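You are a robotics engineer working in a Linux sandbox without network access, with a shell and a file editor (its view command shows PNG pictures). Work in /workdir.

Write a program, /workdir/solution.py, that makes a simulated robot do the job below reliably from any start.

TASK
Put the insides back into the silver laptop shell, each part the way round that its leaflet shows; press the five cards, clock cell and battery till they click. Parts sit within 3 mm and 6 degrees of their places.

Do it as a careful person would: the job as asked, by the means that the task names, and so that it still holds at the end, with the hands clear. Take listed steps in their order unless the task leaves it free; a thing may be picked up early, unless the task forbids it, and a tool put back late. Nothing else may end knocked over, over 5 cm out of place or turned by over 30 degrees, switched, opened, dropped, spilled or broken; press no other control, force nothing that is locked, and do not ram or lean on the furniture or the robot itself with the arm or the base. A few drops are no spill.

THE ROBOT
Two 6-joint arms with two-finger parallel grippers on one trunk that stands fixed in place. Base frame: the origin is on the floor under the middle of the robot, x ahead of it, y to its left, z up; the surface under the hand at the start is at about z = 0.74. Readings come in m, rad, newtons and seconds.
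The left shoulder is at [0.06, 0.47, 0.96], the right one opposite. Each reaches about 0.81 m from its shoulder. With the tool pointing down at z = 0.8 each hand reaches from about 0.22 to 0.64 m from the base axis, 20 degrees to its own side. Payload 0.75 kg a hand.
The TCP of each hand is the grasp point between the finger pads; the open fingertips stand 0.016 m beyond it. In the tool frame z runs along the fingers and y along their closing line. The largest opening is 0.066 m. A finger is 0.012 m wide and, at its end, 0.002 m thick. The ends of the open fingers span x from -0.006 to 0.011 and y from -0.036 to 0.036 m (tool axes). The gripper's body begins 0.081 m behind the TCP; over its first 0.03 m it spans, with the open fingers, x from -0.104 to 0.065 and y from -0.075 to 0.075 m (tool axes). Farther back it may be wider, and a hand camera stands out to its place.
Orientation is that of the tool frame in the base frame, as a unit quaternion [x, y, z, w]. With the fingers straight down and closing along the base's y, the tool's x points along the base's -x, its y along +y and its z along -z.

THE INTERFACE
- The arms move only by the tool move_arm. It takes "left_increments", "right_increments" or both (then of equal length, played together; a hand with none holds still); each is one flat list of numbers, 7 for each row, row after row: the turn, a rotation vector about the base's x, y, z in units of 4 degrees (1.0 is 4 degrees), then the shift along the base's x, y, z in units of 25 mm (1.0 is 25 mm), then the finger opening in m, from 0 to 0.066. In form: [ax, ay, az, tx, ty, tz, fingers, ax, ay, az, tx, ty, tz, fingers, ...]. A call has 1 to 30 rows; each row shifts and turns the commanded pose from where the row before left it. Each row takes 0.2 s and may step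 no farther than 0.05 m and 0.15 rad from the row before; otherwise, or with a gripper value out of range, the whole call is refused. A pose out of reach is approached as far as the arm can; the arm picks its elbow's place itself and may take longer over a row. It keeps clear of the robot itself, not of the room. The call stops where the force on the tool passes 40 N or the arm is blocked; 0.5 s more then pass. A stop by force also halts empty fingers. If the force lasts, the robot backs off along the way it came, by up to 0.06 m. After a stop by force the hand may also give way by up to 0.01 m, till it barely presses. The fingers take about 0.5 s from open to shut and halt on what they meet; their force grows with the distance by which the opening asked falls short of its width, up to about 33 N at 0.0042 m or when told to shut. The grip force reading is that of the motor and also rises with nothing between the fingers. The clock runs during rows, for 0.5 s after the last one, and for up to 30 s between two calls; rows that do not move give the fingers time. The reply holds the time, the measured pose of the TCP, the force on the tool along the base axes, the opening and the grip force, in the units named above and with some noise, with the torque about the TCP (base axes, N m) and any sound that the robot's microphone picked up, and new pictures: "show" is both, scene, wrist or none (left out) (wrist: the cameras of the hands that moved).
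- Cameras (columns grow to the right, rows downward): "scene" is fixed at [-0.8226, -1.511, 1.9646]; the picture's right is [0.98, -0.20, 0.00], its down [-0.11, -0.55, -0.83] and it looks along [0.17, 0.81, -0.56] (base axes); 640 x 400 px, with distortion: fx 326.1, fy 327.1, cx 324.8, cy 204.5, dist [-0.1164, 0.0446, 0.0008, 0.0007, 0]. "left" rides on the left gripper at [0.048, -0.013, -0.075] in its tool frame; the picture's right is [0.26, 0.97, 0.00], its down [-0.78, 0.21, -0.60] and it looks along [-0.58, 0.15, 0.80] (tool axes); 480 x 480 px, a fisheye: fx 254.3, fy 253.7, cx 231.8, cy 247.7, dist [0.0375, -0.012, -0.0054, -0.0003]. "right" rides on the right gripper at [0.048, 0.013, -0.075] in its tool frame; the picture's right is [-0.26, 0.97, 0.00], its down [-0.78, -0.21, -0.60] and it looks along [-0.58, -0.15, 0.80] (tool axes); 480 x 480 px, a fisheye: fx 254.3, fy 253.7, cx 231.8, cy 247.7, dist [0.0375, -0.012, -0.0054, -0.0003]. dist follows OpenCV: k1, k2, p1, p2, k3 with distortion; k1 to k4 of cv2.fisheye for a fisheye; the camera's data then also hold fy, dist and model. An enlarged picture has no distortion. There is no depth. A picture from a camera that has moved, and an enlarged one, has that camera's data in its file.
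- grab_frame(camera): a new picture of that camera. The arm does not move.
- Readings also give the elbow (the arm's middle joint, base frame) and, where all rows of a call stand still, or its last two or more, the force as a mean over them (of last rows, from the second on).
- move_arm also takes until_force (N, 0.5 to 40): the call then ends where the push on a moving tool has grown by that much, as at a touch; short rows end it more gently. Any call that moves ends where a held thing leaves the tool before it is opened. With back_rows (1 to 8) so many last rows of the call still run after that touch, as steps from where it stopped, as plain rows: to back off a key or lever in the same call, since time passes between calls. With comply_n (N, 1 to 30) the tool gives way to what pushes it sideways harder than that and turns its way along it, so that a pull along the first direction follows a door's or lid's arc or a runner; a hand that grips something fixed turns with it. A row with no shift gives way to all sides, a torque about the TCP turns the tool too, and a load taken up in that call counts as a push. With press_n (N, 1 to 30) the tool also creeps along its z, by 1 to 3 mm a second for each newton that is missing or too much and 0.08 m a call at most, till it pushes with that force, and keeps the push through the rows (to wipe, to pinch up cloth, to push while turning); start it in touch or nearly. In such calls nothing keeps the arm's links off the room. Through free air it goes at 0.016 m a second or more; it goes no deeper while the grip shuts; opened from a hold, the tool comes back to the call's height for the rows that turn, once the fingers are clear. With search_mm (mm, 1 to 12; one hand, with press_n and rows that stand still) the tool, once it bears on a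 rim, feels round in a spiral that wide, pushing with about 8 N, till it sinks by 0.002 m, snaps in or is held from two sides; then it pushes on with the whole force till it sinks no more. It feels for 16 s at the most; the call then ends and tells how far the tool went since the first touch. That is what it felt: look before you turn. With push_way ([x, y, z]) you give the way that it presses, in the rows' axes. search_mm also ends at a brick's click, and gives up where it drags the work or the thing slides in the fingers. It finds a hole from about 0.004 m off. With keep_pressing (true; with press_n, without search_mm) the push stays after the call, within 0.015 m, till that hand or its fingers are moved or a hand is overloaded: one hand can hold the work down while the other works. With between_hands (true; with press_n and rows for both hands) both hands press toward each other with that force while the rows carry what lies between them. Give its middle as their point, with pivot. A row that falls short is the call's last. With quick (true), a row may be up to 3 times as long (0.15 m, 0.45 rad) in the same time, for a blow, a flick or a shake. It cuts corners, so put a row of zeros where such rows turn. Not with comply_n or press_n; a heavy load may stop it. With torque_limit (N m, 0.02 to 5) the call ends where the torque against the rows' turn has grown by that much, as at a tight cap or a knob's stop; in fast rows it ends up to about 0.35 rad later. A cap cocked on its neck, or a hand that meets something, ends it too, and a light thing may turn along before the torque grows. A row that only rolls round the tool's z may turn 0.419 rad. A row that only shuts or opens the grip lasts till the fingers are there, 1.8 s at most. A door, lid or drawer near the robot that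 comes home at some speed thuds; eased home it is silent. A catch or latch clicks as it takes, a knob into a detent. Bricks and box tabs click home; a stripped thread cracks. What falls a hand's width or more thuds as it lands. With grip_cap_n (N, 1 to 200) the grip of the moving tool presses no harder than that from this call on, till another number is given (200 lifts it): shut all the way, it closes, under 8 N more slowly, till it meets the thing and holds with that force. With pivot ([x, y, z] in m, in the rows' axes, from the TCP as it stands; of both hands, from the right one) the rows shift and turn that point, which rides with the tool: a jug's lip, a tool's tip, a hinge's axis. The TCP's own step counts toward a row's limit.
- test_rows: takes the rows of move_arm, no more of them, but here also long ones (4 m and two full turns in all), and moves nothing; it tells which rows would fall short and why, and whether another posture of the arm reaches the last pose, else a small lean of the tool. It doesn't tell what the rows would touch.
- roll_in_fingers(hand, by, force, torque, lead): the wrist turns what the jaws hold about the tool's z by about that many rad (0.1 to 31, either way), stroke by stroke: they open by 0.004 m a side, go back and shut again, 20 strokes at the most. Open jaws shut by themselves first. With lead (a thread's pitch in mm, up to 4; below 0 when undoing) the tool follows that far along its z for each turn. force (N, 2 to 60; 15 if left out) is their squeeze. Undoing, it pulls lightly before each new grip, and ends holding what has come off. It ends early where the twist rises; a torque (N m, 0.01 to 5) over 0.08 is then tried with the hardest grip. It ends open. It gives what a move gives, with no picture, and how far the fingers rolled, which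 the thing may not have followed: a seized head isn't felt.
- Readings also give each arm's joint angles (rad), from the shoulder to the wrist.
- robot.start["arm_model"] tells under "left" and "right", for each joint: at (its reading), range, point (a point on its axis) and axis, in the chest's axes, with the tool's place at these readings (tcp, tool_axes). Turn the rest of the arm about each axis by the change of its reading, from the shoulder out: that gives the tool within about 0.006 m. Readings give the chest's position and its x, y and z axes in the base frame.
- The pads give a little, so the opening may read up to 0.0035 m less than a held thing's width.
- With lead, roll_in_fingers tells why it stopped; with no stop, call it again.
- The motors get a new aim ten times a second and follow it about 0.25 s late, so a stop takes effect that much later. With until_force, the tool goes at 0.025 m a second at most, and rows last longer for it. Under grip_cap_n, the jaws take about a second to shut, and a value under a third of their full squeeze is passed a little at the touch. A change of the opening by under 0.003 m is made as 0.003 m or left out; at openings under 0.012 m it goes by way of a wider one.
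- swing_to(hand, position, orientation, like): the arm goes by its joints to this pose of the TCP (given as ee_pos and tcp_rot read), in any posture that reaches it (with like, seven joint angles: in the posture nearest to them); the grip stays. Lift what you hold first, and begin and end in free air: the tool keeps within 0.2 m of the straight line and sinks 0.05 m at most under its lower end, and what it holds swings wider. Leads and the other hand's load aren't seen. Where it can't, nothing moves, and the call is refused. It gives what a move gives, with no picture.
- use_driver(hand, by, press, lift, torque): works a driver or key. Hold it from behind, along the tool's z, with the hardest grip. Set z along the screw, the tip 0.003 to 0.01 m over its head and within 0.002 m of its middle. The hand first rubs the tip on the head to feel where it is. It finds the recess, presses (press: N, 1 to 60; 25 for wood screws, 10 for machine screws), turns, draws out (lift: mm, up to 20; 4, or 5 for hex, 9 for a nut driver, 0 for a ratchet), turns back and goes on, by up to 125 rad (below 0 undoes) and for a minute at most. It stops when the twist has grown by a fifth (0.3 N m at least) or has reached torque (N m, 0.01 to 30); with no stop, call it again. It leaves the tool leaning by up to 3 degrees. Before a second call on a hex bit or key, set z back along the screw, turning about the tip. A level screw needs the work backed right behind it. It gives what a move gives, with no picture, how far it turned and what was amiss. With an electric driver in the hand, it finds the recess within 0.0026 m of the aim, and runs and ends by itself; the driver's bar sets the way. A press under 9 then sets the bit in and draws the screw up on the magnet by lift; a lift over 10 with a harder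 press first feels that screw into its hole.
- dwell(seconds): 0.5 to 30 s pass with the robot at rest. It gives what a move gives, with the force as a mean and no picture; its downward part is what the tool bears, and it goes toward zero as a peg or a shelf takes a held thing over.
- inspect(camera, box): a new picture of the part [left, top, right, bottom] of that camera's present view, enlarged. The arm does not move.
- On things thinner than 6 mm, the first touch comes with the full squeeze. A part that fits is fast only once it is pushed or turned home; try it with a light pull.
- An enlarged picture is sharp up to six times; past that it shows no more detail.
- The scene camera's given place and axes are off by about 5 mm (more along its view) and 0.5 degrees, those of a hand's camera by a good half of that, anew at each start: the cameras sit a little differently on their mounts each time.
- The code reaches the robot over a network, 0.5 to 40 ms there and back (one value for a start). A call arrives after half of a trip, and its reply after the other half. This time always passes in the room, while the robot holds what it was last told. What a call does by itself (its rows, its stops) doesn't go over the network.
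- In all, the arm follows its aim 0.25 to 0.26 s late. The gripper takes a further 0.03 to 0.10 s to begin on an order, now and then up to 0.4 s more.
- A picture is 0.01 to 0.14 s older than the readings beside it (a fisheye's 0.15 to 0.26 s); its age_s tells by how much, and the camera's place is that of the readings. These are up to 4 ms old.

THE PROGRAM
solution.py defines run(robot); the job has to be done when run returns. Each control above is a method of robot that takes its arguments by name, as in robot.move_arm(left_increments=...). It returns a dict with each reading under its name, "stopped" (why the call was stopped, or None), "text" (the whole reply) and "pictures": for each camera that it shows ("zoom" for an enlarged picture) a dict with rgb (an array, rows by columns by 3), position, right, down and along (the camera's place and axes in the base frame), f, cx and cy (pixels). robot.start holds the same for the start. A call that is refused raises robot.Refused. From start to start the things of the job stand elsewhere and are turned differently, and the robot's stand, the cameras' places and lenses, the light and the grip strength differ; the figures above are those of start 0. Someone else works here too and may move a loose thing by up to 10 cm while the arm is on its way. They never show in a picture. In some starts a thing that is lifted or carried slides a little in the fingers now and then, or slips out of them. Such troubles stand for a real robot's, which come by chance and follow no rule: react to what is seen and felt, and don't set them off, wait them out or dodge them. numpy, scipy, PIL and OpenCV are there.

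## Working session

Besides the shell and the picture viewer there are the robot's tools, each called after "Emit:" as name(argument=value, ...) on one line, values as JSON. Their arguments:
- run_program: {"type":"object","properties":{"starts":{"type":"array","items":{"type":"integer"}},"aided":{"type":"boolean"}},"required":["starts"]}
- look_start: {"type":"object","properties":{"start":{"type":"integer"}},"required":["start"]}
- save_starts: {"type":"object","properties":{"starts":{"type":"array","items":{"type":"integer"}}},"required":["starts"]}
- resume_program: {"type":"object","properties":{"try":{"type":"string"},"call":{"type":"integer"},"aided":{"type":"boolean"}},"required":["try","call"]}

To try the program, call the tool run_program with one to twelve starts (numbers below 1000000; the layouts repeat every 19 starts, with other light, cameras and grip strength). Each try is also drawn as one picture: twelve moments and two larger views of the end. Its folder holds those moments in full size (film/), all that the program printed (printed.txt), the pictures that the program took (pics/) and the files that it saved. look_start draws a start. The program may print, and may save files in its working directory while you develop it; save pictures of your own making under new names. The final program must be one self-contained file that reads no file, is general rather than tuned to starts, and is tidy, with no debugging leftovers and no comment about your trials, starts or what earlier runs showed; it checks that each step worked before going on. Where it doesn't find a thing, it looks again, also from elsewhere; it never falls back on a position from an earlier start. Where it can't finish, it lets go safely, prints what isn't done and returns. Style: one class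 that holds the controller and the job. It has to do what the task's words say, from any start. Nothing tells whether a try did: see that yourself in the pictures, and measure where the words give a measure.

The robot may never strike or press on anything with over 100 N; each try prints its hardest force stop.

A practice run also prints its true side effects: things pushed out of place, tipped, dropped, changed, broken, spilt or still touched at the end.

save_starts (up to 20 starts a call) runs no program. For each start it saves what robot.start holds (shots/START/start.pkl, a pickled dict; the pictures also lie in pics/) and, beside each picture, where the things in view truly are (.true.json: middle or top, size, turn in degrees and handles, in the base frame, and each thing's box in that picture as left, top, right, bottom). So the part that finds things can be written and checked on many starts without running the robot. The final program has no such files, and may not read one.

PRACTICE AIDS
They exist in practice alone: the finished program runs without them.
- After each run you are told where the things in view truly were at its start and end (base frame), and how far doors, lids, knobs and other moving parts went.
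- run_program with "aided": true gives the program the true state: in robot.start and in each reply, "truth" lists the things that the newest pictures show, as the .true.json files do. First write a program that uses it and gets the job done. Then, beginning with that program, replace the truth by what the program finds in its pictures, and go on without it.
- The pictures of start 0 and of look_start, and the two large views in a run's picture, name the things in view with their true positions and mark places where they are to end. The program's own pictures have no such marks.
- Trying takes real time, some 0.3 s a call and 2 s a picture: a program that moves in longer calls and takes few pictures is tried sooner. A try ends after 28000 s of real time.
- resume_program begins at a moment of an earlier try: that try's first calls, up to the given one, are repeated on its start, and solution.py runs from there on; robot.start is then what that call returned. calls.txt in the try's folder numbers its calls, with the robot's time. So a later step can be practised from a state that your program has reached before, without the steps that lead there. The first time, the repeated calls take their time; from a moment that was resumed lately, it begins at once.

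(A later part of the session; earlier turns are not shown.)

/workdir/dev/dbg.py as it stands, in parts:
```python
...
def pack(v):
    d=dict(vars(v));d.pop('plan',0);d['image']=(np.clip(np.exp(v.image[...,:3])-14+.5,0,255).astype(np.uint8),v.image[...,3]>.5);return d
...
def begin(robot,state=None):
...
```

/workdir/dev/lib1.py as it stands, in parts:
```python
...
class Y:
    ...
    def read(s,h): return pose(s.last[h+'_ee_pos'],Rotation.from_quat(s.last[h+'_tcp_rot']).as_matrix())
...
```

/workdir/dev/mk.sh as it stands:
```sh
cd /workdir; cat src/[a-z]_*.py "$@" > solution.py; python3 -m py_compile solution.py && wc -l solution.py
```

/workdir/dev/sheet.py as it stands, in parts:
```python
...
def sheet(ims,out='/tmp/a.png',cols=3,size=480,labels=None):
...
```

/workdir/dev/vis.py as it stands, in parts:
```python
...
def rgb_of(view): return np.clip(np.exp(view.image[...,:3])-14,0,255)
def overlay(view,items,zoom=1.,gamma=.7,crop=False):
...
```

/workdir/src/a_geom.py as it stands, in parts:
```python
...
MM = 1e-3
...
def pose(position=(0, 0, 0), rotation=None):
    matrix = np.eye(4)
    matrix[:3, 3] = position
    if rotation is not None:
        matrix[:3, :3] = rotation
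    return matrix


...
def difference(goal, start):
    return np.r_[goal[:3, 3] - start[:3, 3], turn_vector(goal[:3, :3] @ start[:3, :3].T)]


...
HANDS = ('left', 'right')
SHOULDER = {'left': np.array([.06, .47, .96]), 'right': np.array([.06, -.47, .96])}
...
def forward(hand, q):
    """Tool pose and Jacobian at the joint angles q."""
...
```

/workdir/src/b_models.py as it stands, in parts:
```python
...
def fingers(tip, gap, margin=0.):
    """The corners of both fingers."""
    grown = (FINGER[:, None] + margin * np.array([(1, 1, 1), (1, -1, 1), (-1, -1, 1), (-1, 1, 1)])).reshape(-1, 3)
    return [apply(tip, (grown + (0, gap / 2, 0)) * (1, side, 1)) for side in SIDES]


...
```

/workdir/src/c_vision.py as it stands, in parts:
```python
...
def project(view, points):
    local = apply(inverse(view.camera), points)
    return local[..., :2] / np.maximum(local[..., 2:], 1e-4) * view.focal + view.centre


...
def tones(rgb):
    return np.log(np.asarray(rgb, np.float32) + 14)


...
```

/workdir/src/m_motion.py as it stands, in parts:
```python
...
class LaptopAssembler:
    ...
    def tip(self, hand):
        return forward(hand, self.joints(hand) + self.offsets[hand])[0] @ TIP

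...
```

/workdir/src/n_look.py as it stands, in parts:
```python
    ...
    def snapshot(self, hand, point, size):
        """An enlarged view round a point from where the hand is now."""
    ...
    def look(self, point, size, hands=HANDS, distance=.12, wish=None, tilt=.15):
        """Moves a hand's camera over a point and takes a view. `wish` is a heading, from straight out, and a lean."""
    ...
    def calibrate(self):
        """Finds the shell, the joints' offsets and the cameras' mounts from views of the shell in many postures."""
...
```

```bash
cd /workdir; cat $(ls -d runs/*/ | tail -1)log.txt
```

```text
0  > calibrate
44  > sweep
80  > spot board
80  > spot battery
80  > spot drive
80  > spot pipe
80  > spot caddy
80  > spot hinge
80  > spot hinge
80  > spot blower
80  > spot memory
80  > spot memory
80  > spot reader
80  > spot port
80  > spot chip
80  > spot speaker
80  > spot speaker
80  > spot storage
80  > spot radio
80  > spot jack
80  > spot modem
80  > spot cell
80 STATE blower t=146 cpu=36
80  > locate blower
82      fit blower q0.99 n444 [0.2 1.1 1.1 | -0.1 0.1 0.1]
82      fit blower q0.44 n225 [1.2 -0.2 0.8 | 0.1 0.1 0.2]
82      fit blower q0.43 n217 [0.1 -1.1 1.2 | -0.0 0.3 0.2]
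82      fit blower q0.33 n168 [-1.0 0.2 0.7 | -0.1 0.1 0.1]
82    route blower c0.8 left w60 tip[-1.   0.   4.2] lean12 
82  > pick blower
84      fit blower q1.00 n578 [0.7 -1.0 -1.0 | 0.2 -0.0 -0.0]
89    pinch gap 59.1 F 18.9
91      fit blower q1.00 n479 [0.4 0.3 0.4 | 0.1 -0.0 0.0]
91    route blower c0.5 left w60 tip[-1.1 -0.3  3.5] lean12 
91  > insert left
93      fit blower q0.99 n437 [0.5 -1.2 0.0 | 0.1 0.1 0.1]
94      fit shell q0.80 n205 [0.2 0.0 0.3 | 0.0 0.1 -0.0]
106    lower h 0.1 miss [0.5 0.2 0.1 | -0.0 -0.0 0.1] F [ 0.1 -0.5  5.5]
106  > release left
111      fit shell q0.87 n288 [-0.2 -0.0 -0.1 | -0.0 0.0 -0.0]
111      fit blower q0.99 n284 [-0.2 -1.1 -0.5 | -0.3 0.3 0.3]
111    inspect blower True [-0.3 -0.6 -0.0 | -0.3 0.3 0.4]
111 STATE jack t=209 cpu=37
111  > locate jack
114      fit jack q1.00 n199 [-0.6 -2.1 -0.2 | 0.2 0.0 1.6]
114      fit jack q0.34 n76 [0.3 -0.8 -9.8 | -0.1 0.0 1.4]
114      fit jack q0.47 n97 [0.7 -2.8 0.3 | 0.1 0.0 1.5]
114      fit jack q0.34 n77 [-0.2 -2.4 -10.0 | 0.0 -0.0 1.6]
114    route jack c0.7 right w12 tip[-0.  -1.1  7.7] lean12 
114  > pick jack
116      fit jack q0.80 n202 [0.0 0.1 -1.5 | 0.1 -1.9 -0.1]
122    pinch gap 11.6 F 13.3
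124      fit jack q0.44 n20 [0.0 0.5 0.5 | 2.4 0.1 -0.5]
124   SETBACK in pick it is not in the fingers as it should be
124  > release right
127 STATE jack t=231 cpu=37
127  > locate jack
129      fit jack q1.00 n199 [0.7 0.5 -16.5 | 0.1 -0.0 -0.4]
129      fit jack q0.38 n76 [1.6 -3.4 -4.3 | -0.1 0.1 -0.5]
129      fit jack q0.26 n50 [-1.8 -4.2 0.4 | 0.1 -0.0 -0.8]
129      fit jack q0.39 n78 [-1.6 -1.6 -4.1 | -0.1 -0.0 -0.4]
129    route jack c0.7 right w12 tip[-0.  -0.6  7.1] lean6 
129  > pick jack
131      fit jack q0.75 n189 [0.9 0.1 -2.4 | -0.1 -1.1 -0.7]
137    pinch gap 11.2 F 13.2
139      fit jack q0.73 n43 [0.5 0.0 1.1 | -0.1 -0.1 -0.1]
139    route jack c3.9 right w12 tip[-0.5 -0.6  5.4] lean6 RELAY [ 380.  -230.   740.1]
139  > put_down right
141      fit jack q0.77 n46 [0.6 -0.2 0.3 | -0.1 0.1 -0.0]
148    lower h -0.1 miss [0.2 1.4 -0.1 | 0.4 0.0 -0.1] F [-1.1 -1.2  7.2]
148  > release right
151 STATE jack t=257 cpu=39
151  > locate jack
153      fit jack q1.00 n199 [0.1 0.2 0.6 | 0.2 0.0 -0.1]
153      fit jack q0.37 n83 [2.9 -1.7 -10.2 | -0.0 0.3 -0.1]
153      fit jack q0.60 n135 [-0.1 -0.2 0.8 | 0.0 0.0 -0.1]
153      fit jack q0.37 n84 [-2.9 -1.3 -10.2 | -0.0 -0.3 0.0]
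153    route jack c0.7 right w12 tip[-0.  -0.6  7.1] lean6 
153  > pick jack
155      fit jack q0.82 n209 [0.5 0.2 -1.1 | -0.1 -1.9 -0.1]
160    pinch gap 11.2 F 14.2
162      fit jack q0.74 n47 [0.5 0.2 0.7 | 0.2 0.3 -0.9]
162    route jack c0.6 right w12 tip[-0.5 -0.2  6.5] lean6 
162  > insert right
164      fit jack q0.83 n57 [1.0 0.1 0.0 | -0.2 0.3 0.2]
165      fit shell q0.68 n160 [0.3 0.4 0.1 | 0.1 0.1 0.1]
174    lower h 2.4 miss [0.4 0.1 2.4 | 0.0 -0.1 -0.3] F [3.5 1.3 4.4]
180    lower h 5.4 miss [-0.1 1.2 5.4 | 0.2 0.0 -0.1] F [-0.5  0.8  3. ]
186    lower h 5.4 miss [1.3 -0.3 5.4 | 0.1 -0.2 -0.1] F [-1.8 -3.8  2.2]
193    lower h 6.2 miss [0.9 1.0 6.2 | 0.0 -0.2 0.0] F [0.7 1.3 3. ]
201    lower h 3.1 miss [0.2 -0.7 3.1 | -0.2 -0.1 0.1] F [-2.8 -5.7  3.2]
209    lower h 3.0 miss [1.2 1.1 3.0 | 0.3 -0.3 0.2] F [-0.9 -2.2  5.2]
216    lower h 3.0 miss [-0.0 -0.1 3.0 | 0.0 0.0 0.0] F [-0.7 -2.9  7.3]
224    lower h 3.5 miss [1.1 0.8 3.5 | 0.4 -0.4 0.0] F [-2.5 -3.9  2.8]
228    lower h 5.9 miss [1.1 -0.9 5.9 | -0.1 -0.2 -0.1] F [-2.  -5.   1.4]
233    lower h 6.8 miss [-0.3 0.4 6.8 | 0.0 0.1 0.0] F [0.3 0.4 3. ]
233  > release right
238      fit shell q0.71 n195 [0.1 0.3 -0.2 | 0.0 0.0 -0.2]
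238      fit jack q0.99 n128 [0.3 1.2 -4.7 | -0.8 0.2 0.4]
238    inspect jack False [-0.4 0.0 2.4 | -0.9 0.3 0.4]
238 STATE board t=333 cpu=40
238  > locate board
240      fit board q0.91 n665 [1.2 0.5 0.9 | 0.2 -0.4 -0.1]
240      fit board q0.16 n126 [-6.7 -0.2 0.1 | 0.0 0.1 -0.1]
240    route board c0.6 left w26 tip[-0.7  0.   5.6] lean6 
240  > pick board
242      fit board q0.90 n402 [0.4 -0.1 0.1 | 0.1 -0.0 -0.0]
247    pinch gap 25.4 F 33.2
249      fit board q0.87 n319 [0.0 -0.8 0.2 | 0.1 -0.1 -0.0]
249    route board c0.4 left w26 tip[-1.   0.8  5.2] lean6 
249  > insert left
252      fit board q0.91 n336 [-0.0 -0.0 0.0 | -0.1 0.1 0.0]
253      fit shell q0.82 n93 [-0.2 -0.7 -0.3 | -0.1 0.0 0.1]
259    lower h 4.3 miss [-0.3 0.4 4.3 | 0.0 -0.1 0.2] F [-5.   6.7 -0.2]
267    lower h 1.3 miss [0.1 -0.1 1.3 | -0.1 -0.1 0.1] F [-3.8  5.3  0.5]
267  > release left
272      fit shell q0.93 n380 [-0.0 0.1 -0.3 | -0.0 -0.0 -0.0]
272      fit board q0.92 n696 [-0.1 0.2 -1.6 | 0.2 0.0 -0.1]
272    inspect board True [-0.2 0.1 -0.4 | 0.3 -0.0 0.0]
272 STATE end t=369 cpu=41
```

```bash
cd /workdir; cat > dev/sf.py <<'E'
exec(open('dev/sw.py').read())
def unpack(d): rgb,m=d['image'];return SimpleNamespace(**{**d,'image':np.dstack([tones(rgb),m.astype(np.float32)])})
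def loadfit(r,n):
    n,_,j=str(n).partition('.');fs=sorted(glob.glob('%s/fit%04d_*.pkl'%(r,int(n))),key=lambda f:int(f.split('_')[-1][:-4]))
    N,k,V,solids,guess,P,doubt,error=pickle.load(open(fs[int(j or 0)],'rb'));return SimpleNamespace(kind=k,views=[unpack(v) for v in V],solids=solids,guess=guess,pose=P,doubt=doubt,error=error)
def lastrun(s=None): return sorted(glob.glob('runs/*_start%s'%(s or '*')))[-1]
if __name__=='__main__':
    r=sys.argv[1] if '/' in sys.argv[1] else lastrun(sys.argv[1].strip('-'));ims=[];lb=[]
    for n in sys.argv[2:]:
        f=loadfit(r,n.strip('cr'))
        for v in f.views: ims.append(overlay(v,[(f.solids,f.pose)] if 'r' not in n else [],crop='c' in n));lb.append(n+f.kind)
    sheet(ims,cols=min(4,len(ims)),size=400 if len(ims)>3 else 480,labels=lb)
E
python3 dev/sf.py - 114 116 124 139 164 165 238.1 253
```

```text
(no output)
```

View /tmp/a.png

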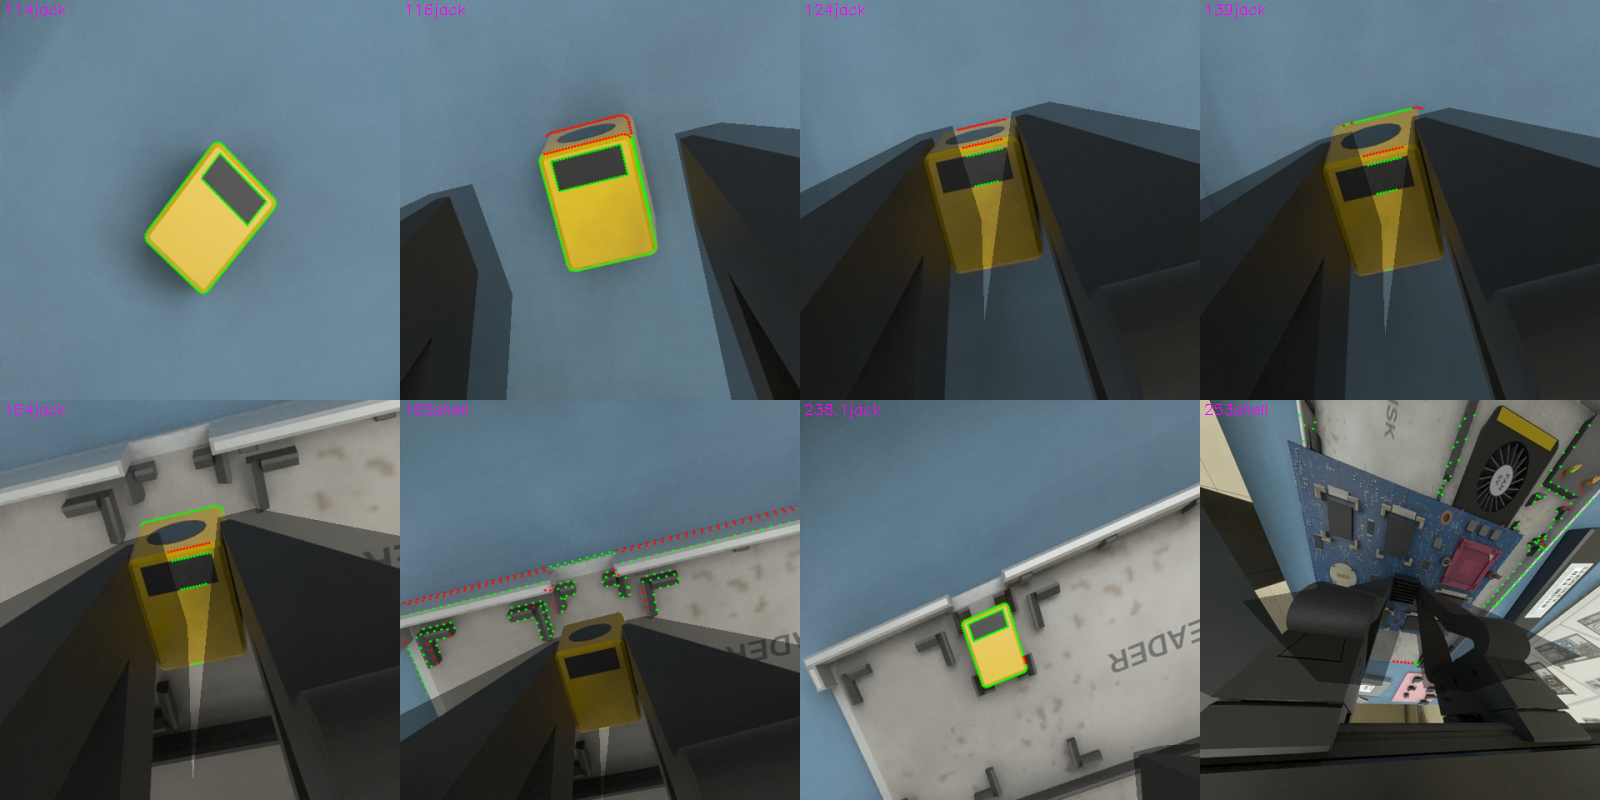

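```bash
cd /workdir; cat > dev/fg.py <<'E'
exec(open('dev/sf.py').read().split("if __name__")[0])
r=lastrun();S=pickle.load(open(sorted(glob.glob(r+'/state*'))[-1],'rb'))[0];ims=[]
for n,gap in((116,26),(124,11.6),(165,11.2),(91,59.1),(249,25.4),(242,40),(84,66),(162,11.2)):
    v=loadfit(r,n).views[0];tip=forward(v.hand,v.joints+S['offsets'][v.hand])[0]@pose((0,0,.016));v.image[...,3]=1;im=(255*(rgb_of(v)/255)**.5).astype(np.uint8)
    for b in fingers(tip,gap*MM): cv2.polylines(im,[cv2.convexHull(np.clip(project(v,b),-2e4,2e4).astype(np.int32))],True,(255,0,0))
    ims.append(im)
sheet(ims,cols=4,size=420)
print({h:difference(S['mount'][h]@S['lens'][h],S['lens'][h])*1e3 for h in HANDS},S['lens']['left'][:3,3])
E
python3 dev/fg.py
```

```text
{'left': array([-2.5 , -4.21,  0.46, -3.08,  0.71,  0.54]), 'right': array([-0.22, -0.23, -0.6 ,  3.11,  7.9 ,  0.84])} [ 0.05 -0.01 -0.09]
```

View /tmp/a.png

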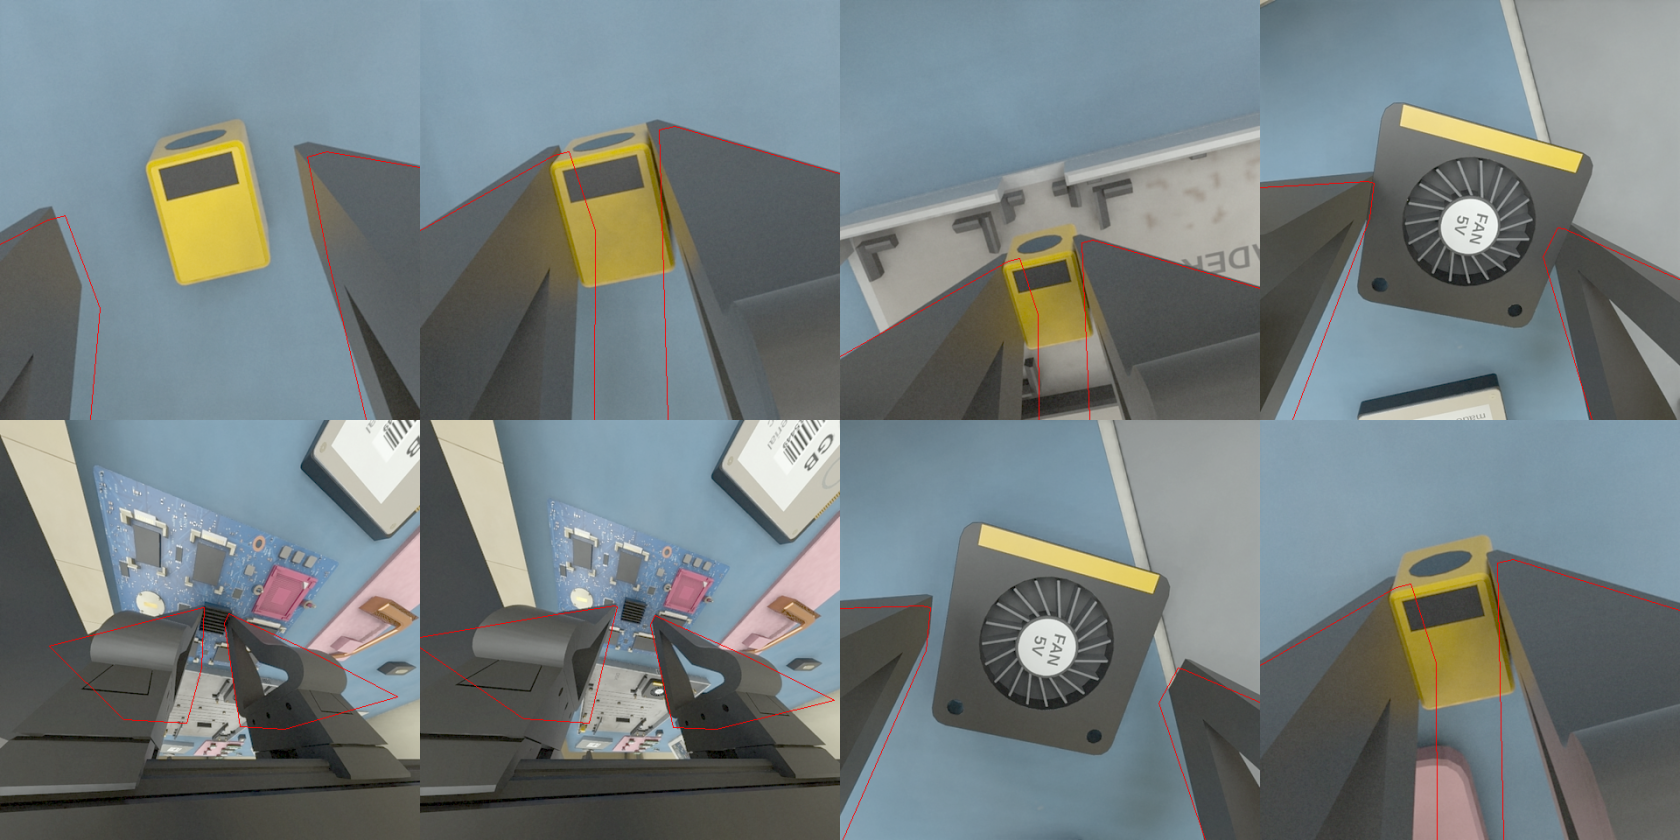

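```bash
cd /workdir; cat > dev/t16.py <<'E'
def run(robot):
    a=begin(robot);S=[];adj=a.adjust;F=[]
    def adj2(s,e,o):
        S[:]=[(pack(v),f) for v,f in s];return adj(s,e,o)
    a.adjust=adj2;fs=a.find_shell
    def fs2(h):
        r=fs(h);F.append((pack(a.snapshot(h,a.tip(h)[:3,3],.1)),a.reading[h+'_finger_gap']));return r
    a.find_shell=fs2;a.calibrate()
    for h in HANDS:
        a.look(np.array([.5,SHOULDER[h][1]*.6,.74]),.2,[h]);F.append((pack(a.snapshot(h,a.tip(h)[:3,3],.1)),a.reading[h+'_finger_gap']))
    pickle.dump((S,F,a.mount,a.lens,a.offsets,a.shell.pose),open('F.pkl','wb'))
E
bash dev/mk.sh dev/dbg.py dev/t16.py
```

```text
1276 solution.py
```

Emit:
run_program(starts=[9,10,11,12], aided=true)

```text
start 9: the program ran to its end; ended at 111 s after 52 calls; force stops 0; side effects: none; picture: runs/034_start9/film.png
truly, at the start (base frame, m): silver laptop shell middle [0.421, 0.04, 0.749], turned -89.0 degrees; blue main board middle [0.354, 0.369, 0.748], turned -95.0 degrees; black blower middle [0.329, 0.545, 0.745], turned -86.0 degrees; disk caddy middle [0.444, 0.527, 0.745], turned 101.0 degrees; slim disc drive middle [0.316, -0.251, 0.747], turned 165.0 degrees; card reader middle [0.396, -0.404, 0.744], turned -58.0 degrees; small port board middle [0.292, -0.381, 0.744], turned -64.0 degrees; yellow charging jack middle [0.268, -0.084, 0.747], turned -32.0 degrees; small speaker middle [0.712, 0.35, 0.746], turned 12.0 degrees; left lid hinge middle [0.695, 0.496, 0.766], turned 149.0 degrees; small speaker middle [0.605, -0.086, 0.746], turned -115.0 degrees; right lid hinge middle [0.694, 0.422, 0.766], turned 77.0 degrees; copper heat pipe middle [0.586, 0.324, 0.751], turned -59.0 degrees; dual core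 chip middle [0.657, -0.421, 0.755], turned -6.0 degrees; long battery block middle [0.628, 0.073, 0.749], turned -88.0 degrees; memory card middle [0.677, -0.226, 0.754], turned -96.0 degrees
truly, at the end (base frame, m): silver laptop shell middle [0.421, 0.04, 0.749], turned -89.0 degrees; blue main board middle [0.354, 0.369, 0.748], turned -95.0 degrees; black blower middle [0.329, 0.545, 0.745], turned -86.0 degrees; disk caddy middle [0.444, 0.527, 0.745], turned 101.0 degrees; slim disc drive middle [0.316, -0.251, 0.747], turned 165.0 degrees; card reader middle [0.396, -0.404, 0.744], turned -58.0 degrees; small port board middle [0.292, -0.381, 0.744], turned -64.0 degrees; yellow charging jack middle [0.268, -0.084, 0.747], turned -32.0 degrees; small speaker middle [0.712, 0.35, 0.746], turned 12.0 degrees; left lid hinge middle [0.695, 0.496, 0.766], turned 149.0 degrees; small speaker middle [0.605, -0.086, 0.746], turned -115.0 degrees; right lid hinge middle [0.694, 0.422, 0.766], turned 77.0 degrees; copper heat pipe middle [0.586, 0.324, 0.751], turned -59.0 degrees; long battery block middle [0.628, 0.073, 0.749], turned -88.0 degrees; memory card middle [0.677, -0.226, 0.754], turned -96.0 degrees; memory card middle [0.67, -0.291, 0.754], turned 84.0 degrees

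start 10: the program ran to its end; ended at 106 s after 52 calls; force stops 0; side effects: none; picture: runs/034_start10/film.png
truly, at the start (base frame, m): silver laptop shell middle [0.323, 0.046, 0.749], turned -95.0 degrees; blue main board middle [0.254, 0.346, 0.748], turned -86.0 degrees; black blower middle [0.209, 0.503, 0.745], turned 177.0 degrees; disk caddy middle [0.327, 0.493, 0.745], turned -87.0 degrees; slim disc drive middle [0.248, -0.274, 0.747], turned -86.0 degrees; card reader middle [0.274, -0.461, 0.744], turned 43.0 degrees; small port board middle [0.255, -0.379, 0.744], turned 66.0 degrees; yellow charging jack middle [0.206, -0.433, 0.747], turned -80.0 degrees; small speaker middle [0.568, 0.222, 0.746], turned -153.0 degrees; left lid hinge middle [0.53, 0.556, 0.766], turned -1.0 degrees; small speaker middle [0.692, -0.331, 0.746], turned -95.0 degrees; right lid hinge middle [0.55, 0.455, 0.766], turned -70.0 degrees; copper heat pipe middle [0.641, 0.343, 0.743], turned -164.0 degrees; dual core chip middle [0.486, -0.405, 0.755], turned 5.0 degrees; long battery block middle [0.548, 0.079, 0.749], turned -79.0 degrees; memory card middle [0.467, -0.21, 0.754], turned -85.0 degrees
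truly, at the end (base frame, m): silver laptop shell middle [0.323, 0.046, 0.749], turned -95.0 degrees; blue main board middle [0.254, 0.346, 0.748], turned -86.0 degrees; black blower middle [0.209, 0.503, 0.745], turned 177.0 degrees; disk caddy middle [0.327, 0.493, 0.745], turned -87.0 degrees; slim disc drive middle [0.248, -0.274, 0.747], turned -86.0 degrees; card reader middle [0.274, -0.461, 0.744], turned 43.0 degrees; small port board middle [0.255, -0.379, 0.744], turned 66.0 degrees; small speaker middle [0.568, 0.222, 0.746], turned -153.0 degrees; left lid hinge middle [0.53, 0.556, 0.766], turned -1.0 degrees; small speaker middle [0.692, -0.331, 0.746], turned -95.0 degrees; right lid hinge middle [0.55, 0.455, 0.766], turned -70.0 degrees; copper heat pipe middle [0.641, 0.343, 0.743], turned -164.0 degrees; dual core chip middle [0.486, -0.405, 0.755], turned 5.0 degrees; long battery block middle [0.548, 0.079, 0.749], turned -79.0 degrees; memory card middle [0.467, -0.21, 0.754], turned -85.0 degrees; memory card middle [0.473, -0.274, 0.754], turned 95.0 degrees

start 11: the program ran to its end; ended at 114 s after 53 calls; force stops 0; side effects: none; picture: runs/034_start11/film.png
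truly, at the start (base frame, m): silver laptop shell middle [0.391, 0.138, 0.749], turned -87.0 degrees; blue main board middle [0.328, 0.422, 0.748], turned -89.0 degrees; black blower middle [0.241, 0.663, 0.745], turned -10.0 degrees; disk caddy middle [0.4, 0.599, 0.745], turned -116.0 degrees; slim disc drive middle [0.295, -0.172, 0.747], turned -94.0 degrees; card reader middle [0.238, -0.305, 0.744], turned -136.0 degrees; small port board middle [0.718, -0.253, 0.744], turned 114.0 degrees; yellow charging jack middle [0.313, -0.294, 0.747], turned -86.0 degrees; small speaker middle [0.564, 0.3, 0.746], turned -161.0 degrees; left lid hinge middle [0.67, 0.336, 0.766], turned 143.0 degrees; small speaker middle [0.607, -0.025, 0.746], turned -139.0 degrees; right lid hinge middle [0.661, 0.447, 0.766], turned -6.0 degrees; copper heat pipe middle [0.532, 0.53, 0.753], turned -89.0 degrees; dual core chip middle [0.533, -0.335, 0.755], turned 2.0 degrees; long battery block middle [0.572, 0.129, 0.749], turned -91.0 degrees; memory card middle [0.525, -0.139, 0.754], turned -88.0 degrees
truly, at the end (base frame, m): silver laptop shell middle [0.391, 0.138, 0.749], turned -87.0 degrees; blue main board middle [0.328, 0.422, 0.748], turned -89.0 degrees; black blower middle [0.241, 0.663, 0.745], turned -10.0 degrees; disk caddy middle [0.4, 0.599, 0.745], turned -116.0 degrees; slim disc drive middle [0.295, -0.172, 0.747], turned -94.0 degrees; card reader middle [0.238, -0.305, 0.744], turned -136.0 degrees; small port board middle [0.718, -0.253, 0.744], turned 114.0 degrees; yellow charging jack middle [0.313, -0.294, 0.747], turned -86.0 degrees; small speaker middle [0.564, 0.3, 0.746], turned -161.0 degrees; left lid hinge middle [0.67, 0.336, 0.766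], turned 143.0 degrees; small speaker middle [0.607, -0.025, 0.746], turned -139.0 degrees; right lid hinge middle [0.661, 0.447, 0.766], turned -6.0 degrees; copper heat pipe middle [0.532, 0.53, 0.753], turned -89.0 degrees; dual core chip middle [0.533, -0.335, 0.755], turned 2.0 degrees; long battery block middle [0.572, 0.129, 0.749], turned -91.0 degrees; memory card middle [0.525, -0.139, 0.754], turned -88.0 degrees

start 12: the program ran to its end; ended at 111 s after 53 calls; force stops 0; side effects: none; picture: runs/034_start12/film.png
truly, at the start (base frame, m): silver laptop shell middle [0.365, 0.135, 0.749], turned -92.0 degrees; blue main board middle [0.318, 0.458, 0.748], turned -88.0 degrees; black blower middle [0.26, 0.629, 0.745], turned 154.0 degrees; disk caddy middle [0.387, 0.587, 0.745], turned -87.0 degrees; slim disc drive middle [0.308, -0.149, 0.747], turned -88.0 degrees; card reader middle [0.279, -0.319, 0.744], turned -26.0 degrees; small port board middle [0.355, -0.264, 0.744], turned -4.0 degrees; yellow charging jack middle [0.287, -0.258, 0.747], turned -112.0 degrees; small speaker middle [0.653, 0.409, 0.746], turned 156.0 degrees; left lid hinge middle [0.592, 0.369, 0.766], turned 158.0 degrees; small speaker middle [0.548, -0.061, 0.746], turned -109.0 degrees; right lid hinge middle [0.66, 0.518, 0.766], turned 15.0 degrees; copper heat pipe middle [0.503, 0.52, 0.753], turned -88.0 degrees; dual core chip middle [0.54, -0.337, 0.755], turned 2.0 degrees; long battery block middle [0.603, 0.161, 0.749], turned -96.0 degrees; memory card middle [0.533, -0.141, 0.754], turned -88.0 degrees
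truly, at the end (base frame, m): silver laptop shell middle [0.365, 0.135, 0.749], turned -92.0 degrees; blue main board middle [0.318, 0.458, 0.748], turned -88.0 degrees; black blower middle [0.26, 0.629, 0.745], turned 154.0 degrees; disk caddy middle [0.387, 0.587, 0.745], turned -87.0 degrees; slim disc drive middle [0.308, -0.149, 0.747], turned -88.0 degrees; small port board middle [0.355, -0.264, 0.744], turned -4.0 degrees; yellow charging jack middle [0.287, -0.258, 0.747], turned -112.0 degrees; small speaker middle [0.653, 0.409, 0.746], turned 156.0 degrees; left lid hinge middle [0.592, 0.369, 0.766], turned 158.0 degrees; small speaker middle [0.548, -0.061, 0.746], turned -109.0 degrees; right lid hinge middle [0.66, 0.518, 0.766], turned 15.0 degrees; copper heat pipe middle [0.503, 0.52, 0.753], turned -88.0 degrees; dual core chip middle [0.54, -0.337, 0.755], turned 2.0 degrees; long battery block middle [0.603, 0.161, 0.749], turned -96.0 degrees; memory card middle [0.533, -0.141, 0.754], turned -88.0 degrees; memory card middle [0.535, -0.206, 0.754], turned 92.0 degrees
```

```bash
cd /workdir; ls; ls src dev runs | head -120; wc -l src/*.py
```

```text
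__pycache__
dev
pics
runs
shots
solution.py
src
start0
dev:
F.pkl
Fb.pkl
ba.py
cal3.pkl
cal3.py
dbg.py
dortho.py
dpick.py
dshow.py
e1.py
e2.py
e3.py
e4.py
e5.py
e6.py
e7.py
e8.py
e9.py
fg.py
fing.py
fingers.pkl
kerr.py
kin.py
lag.py
leaf.png
lib0.py
lib1.py
lib2.py
mk.sh
off.py
p1.py
plot.py
r_part.py
r_shell.py
s19.py
sf.py
sheet.py
shell_ba.pkl
shell_sw.pkl
shm.py
show.py
stitch.py
sw.py
sweep.py
t1.py
t10.py
t11.py
t12.py
t13.py
t14.py
t15.py
t16.py
t2.py
t3.py
t4.py
t5.py
t6.py
t7.py
t8.py
t9.py
v1.py
v2.py
v3.py
v4.py
v5.py
v6.py
v7.py
v8.py
vis.py

runs:
002_start1
003_start0
004_start0
005_start0
006_start0
007_start0
008_start0
009_start1
009_start2
009_start3
010_start3
011_start3
012_start3
013_start3
014_start3
015_start3
016_start3
017_start3
018_start3
019_start3
020_start3
021_start1
021_start2
021_start3
022_start3
023_start3
024_start3
025_start3
026_start3
027_start3
028_start3
029_start3
030_start3
031_start3
032_start0
032_start1
032_start2
032_start4
032_start5
032_start6
032_start7
032_start8
033_start3
034_start10
034_start11
034_start12
034_start9

  137 src/a_geom.py
  234 src/b_models.py
  243 src/c_vision.py
  168 src/m_motion.py
   97 src/n_look.py
  110 src/o_find.py
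   72 src/p_plan.py
  152 src/q_handle.py
 1213 total
```

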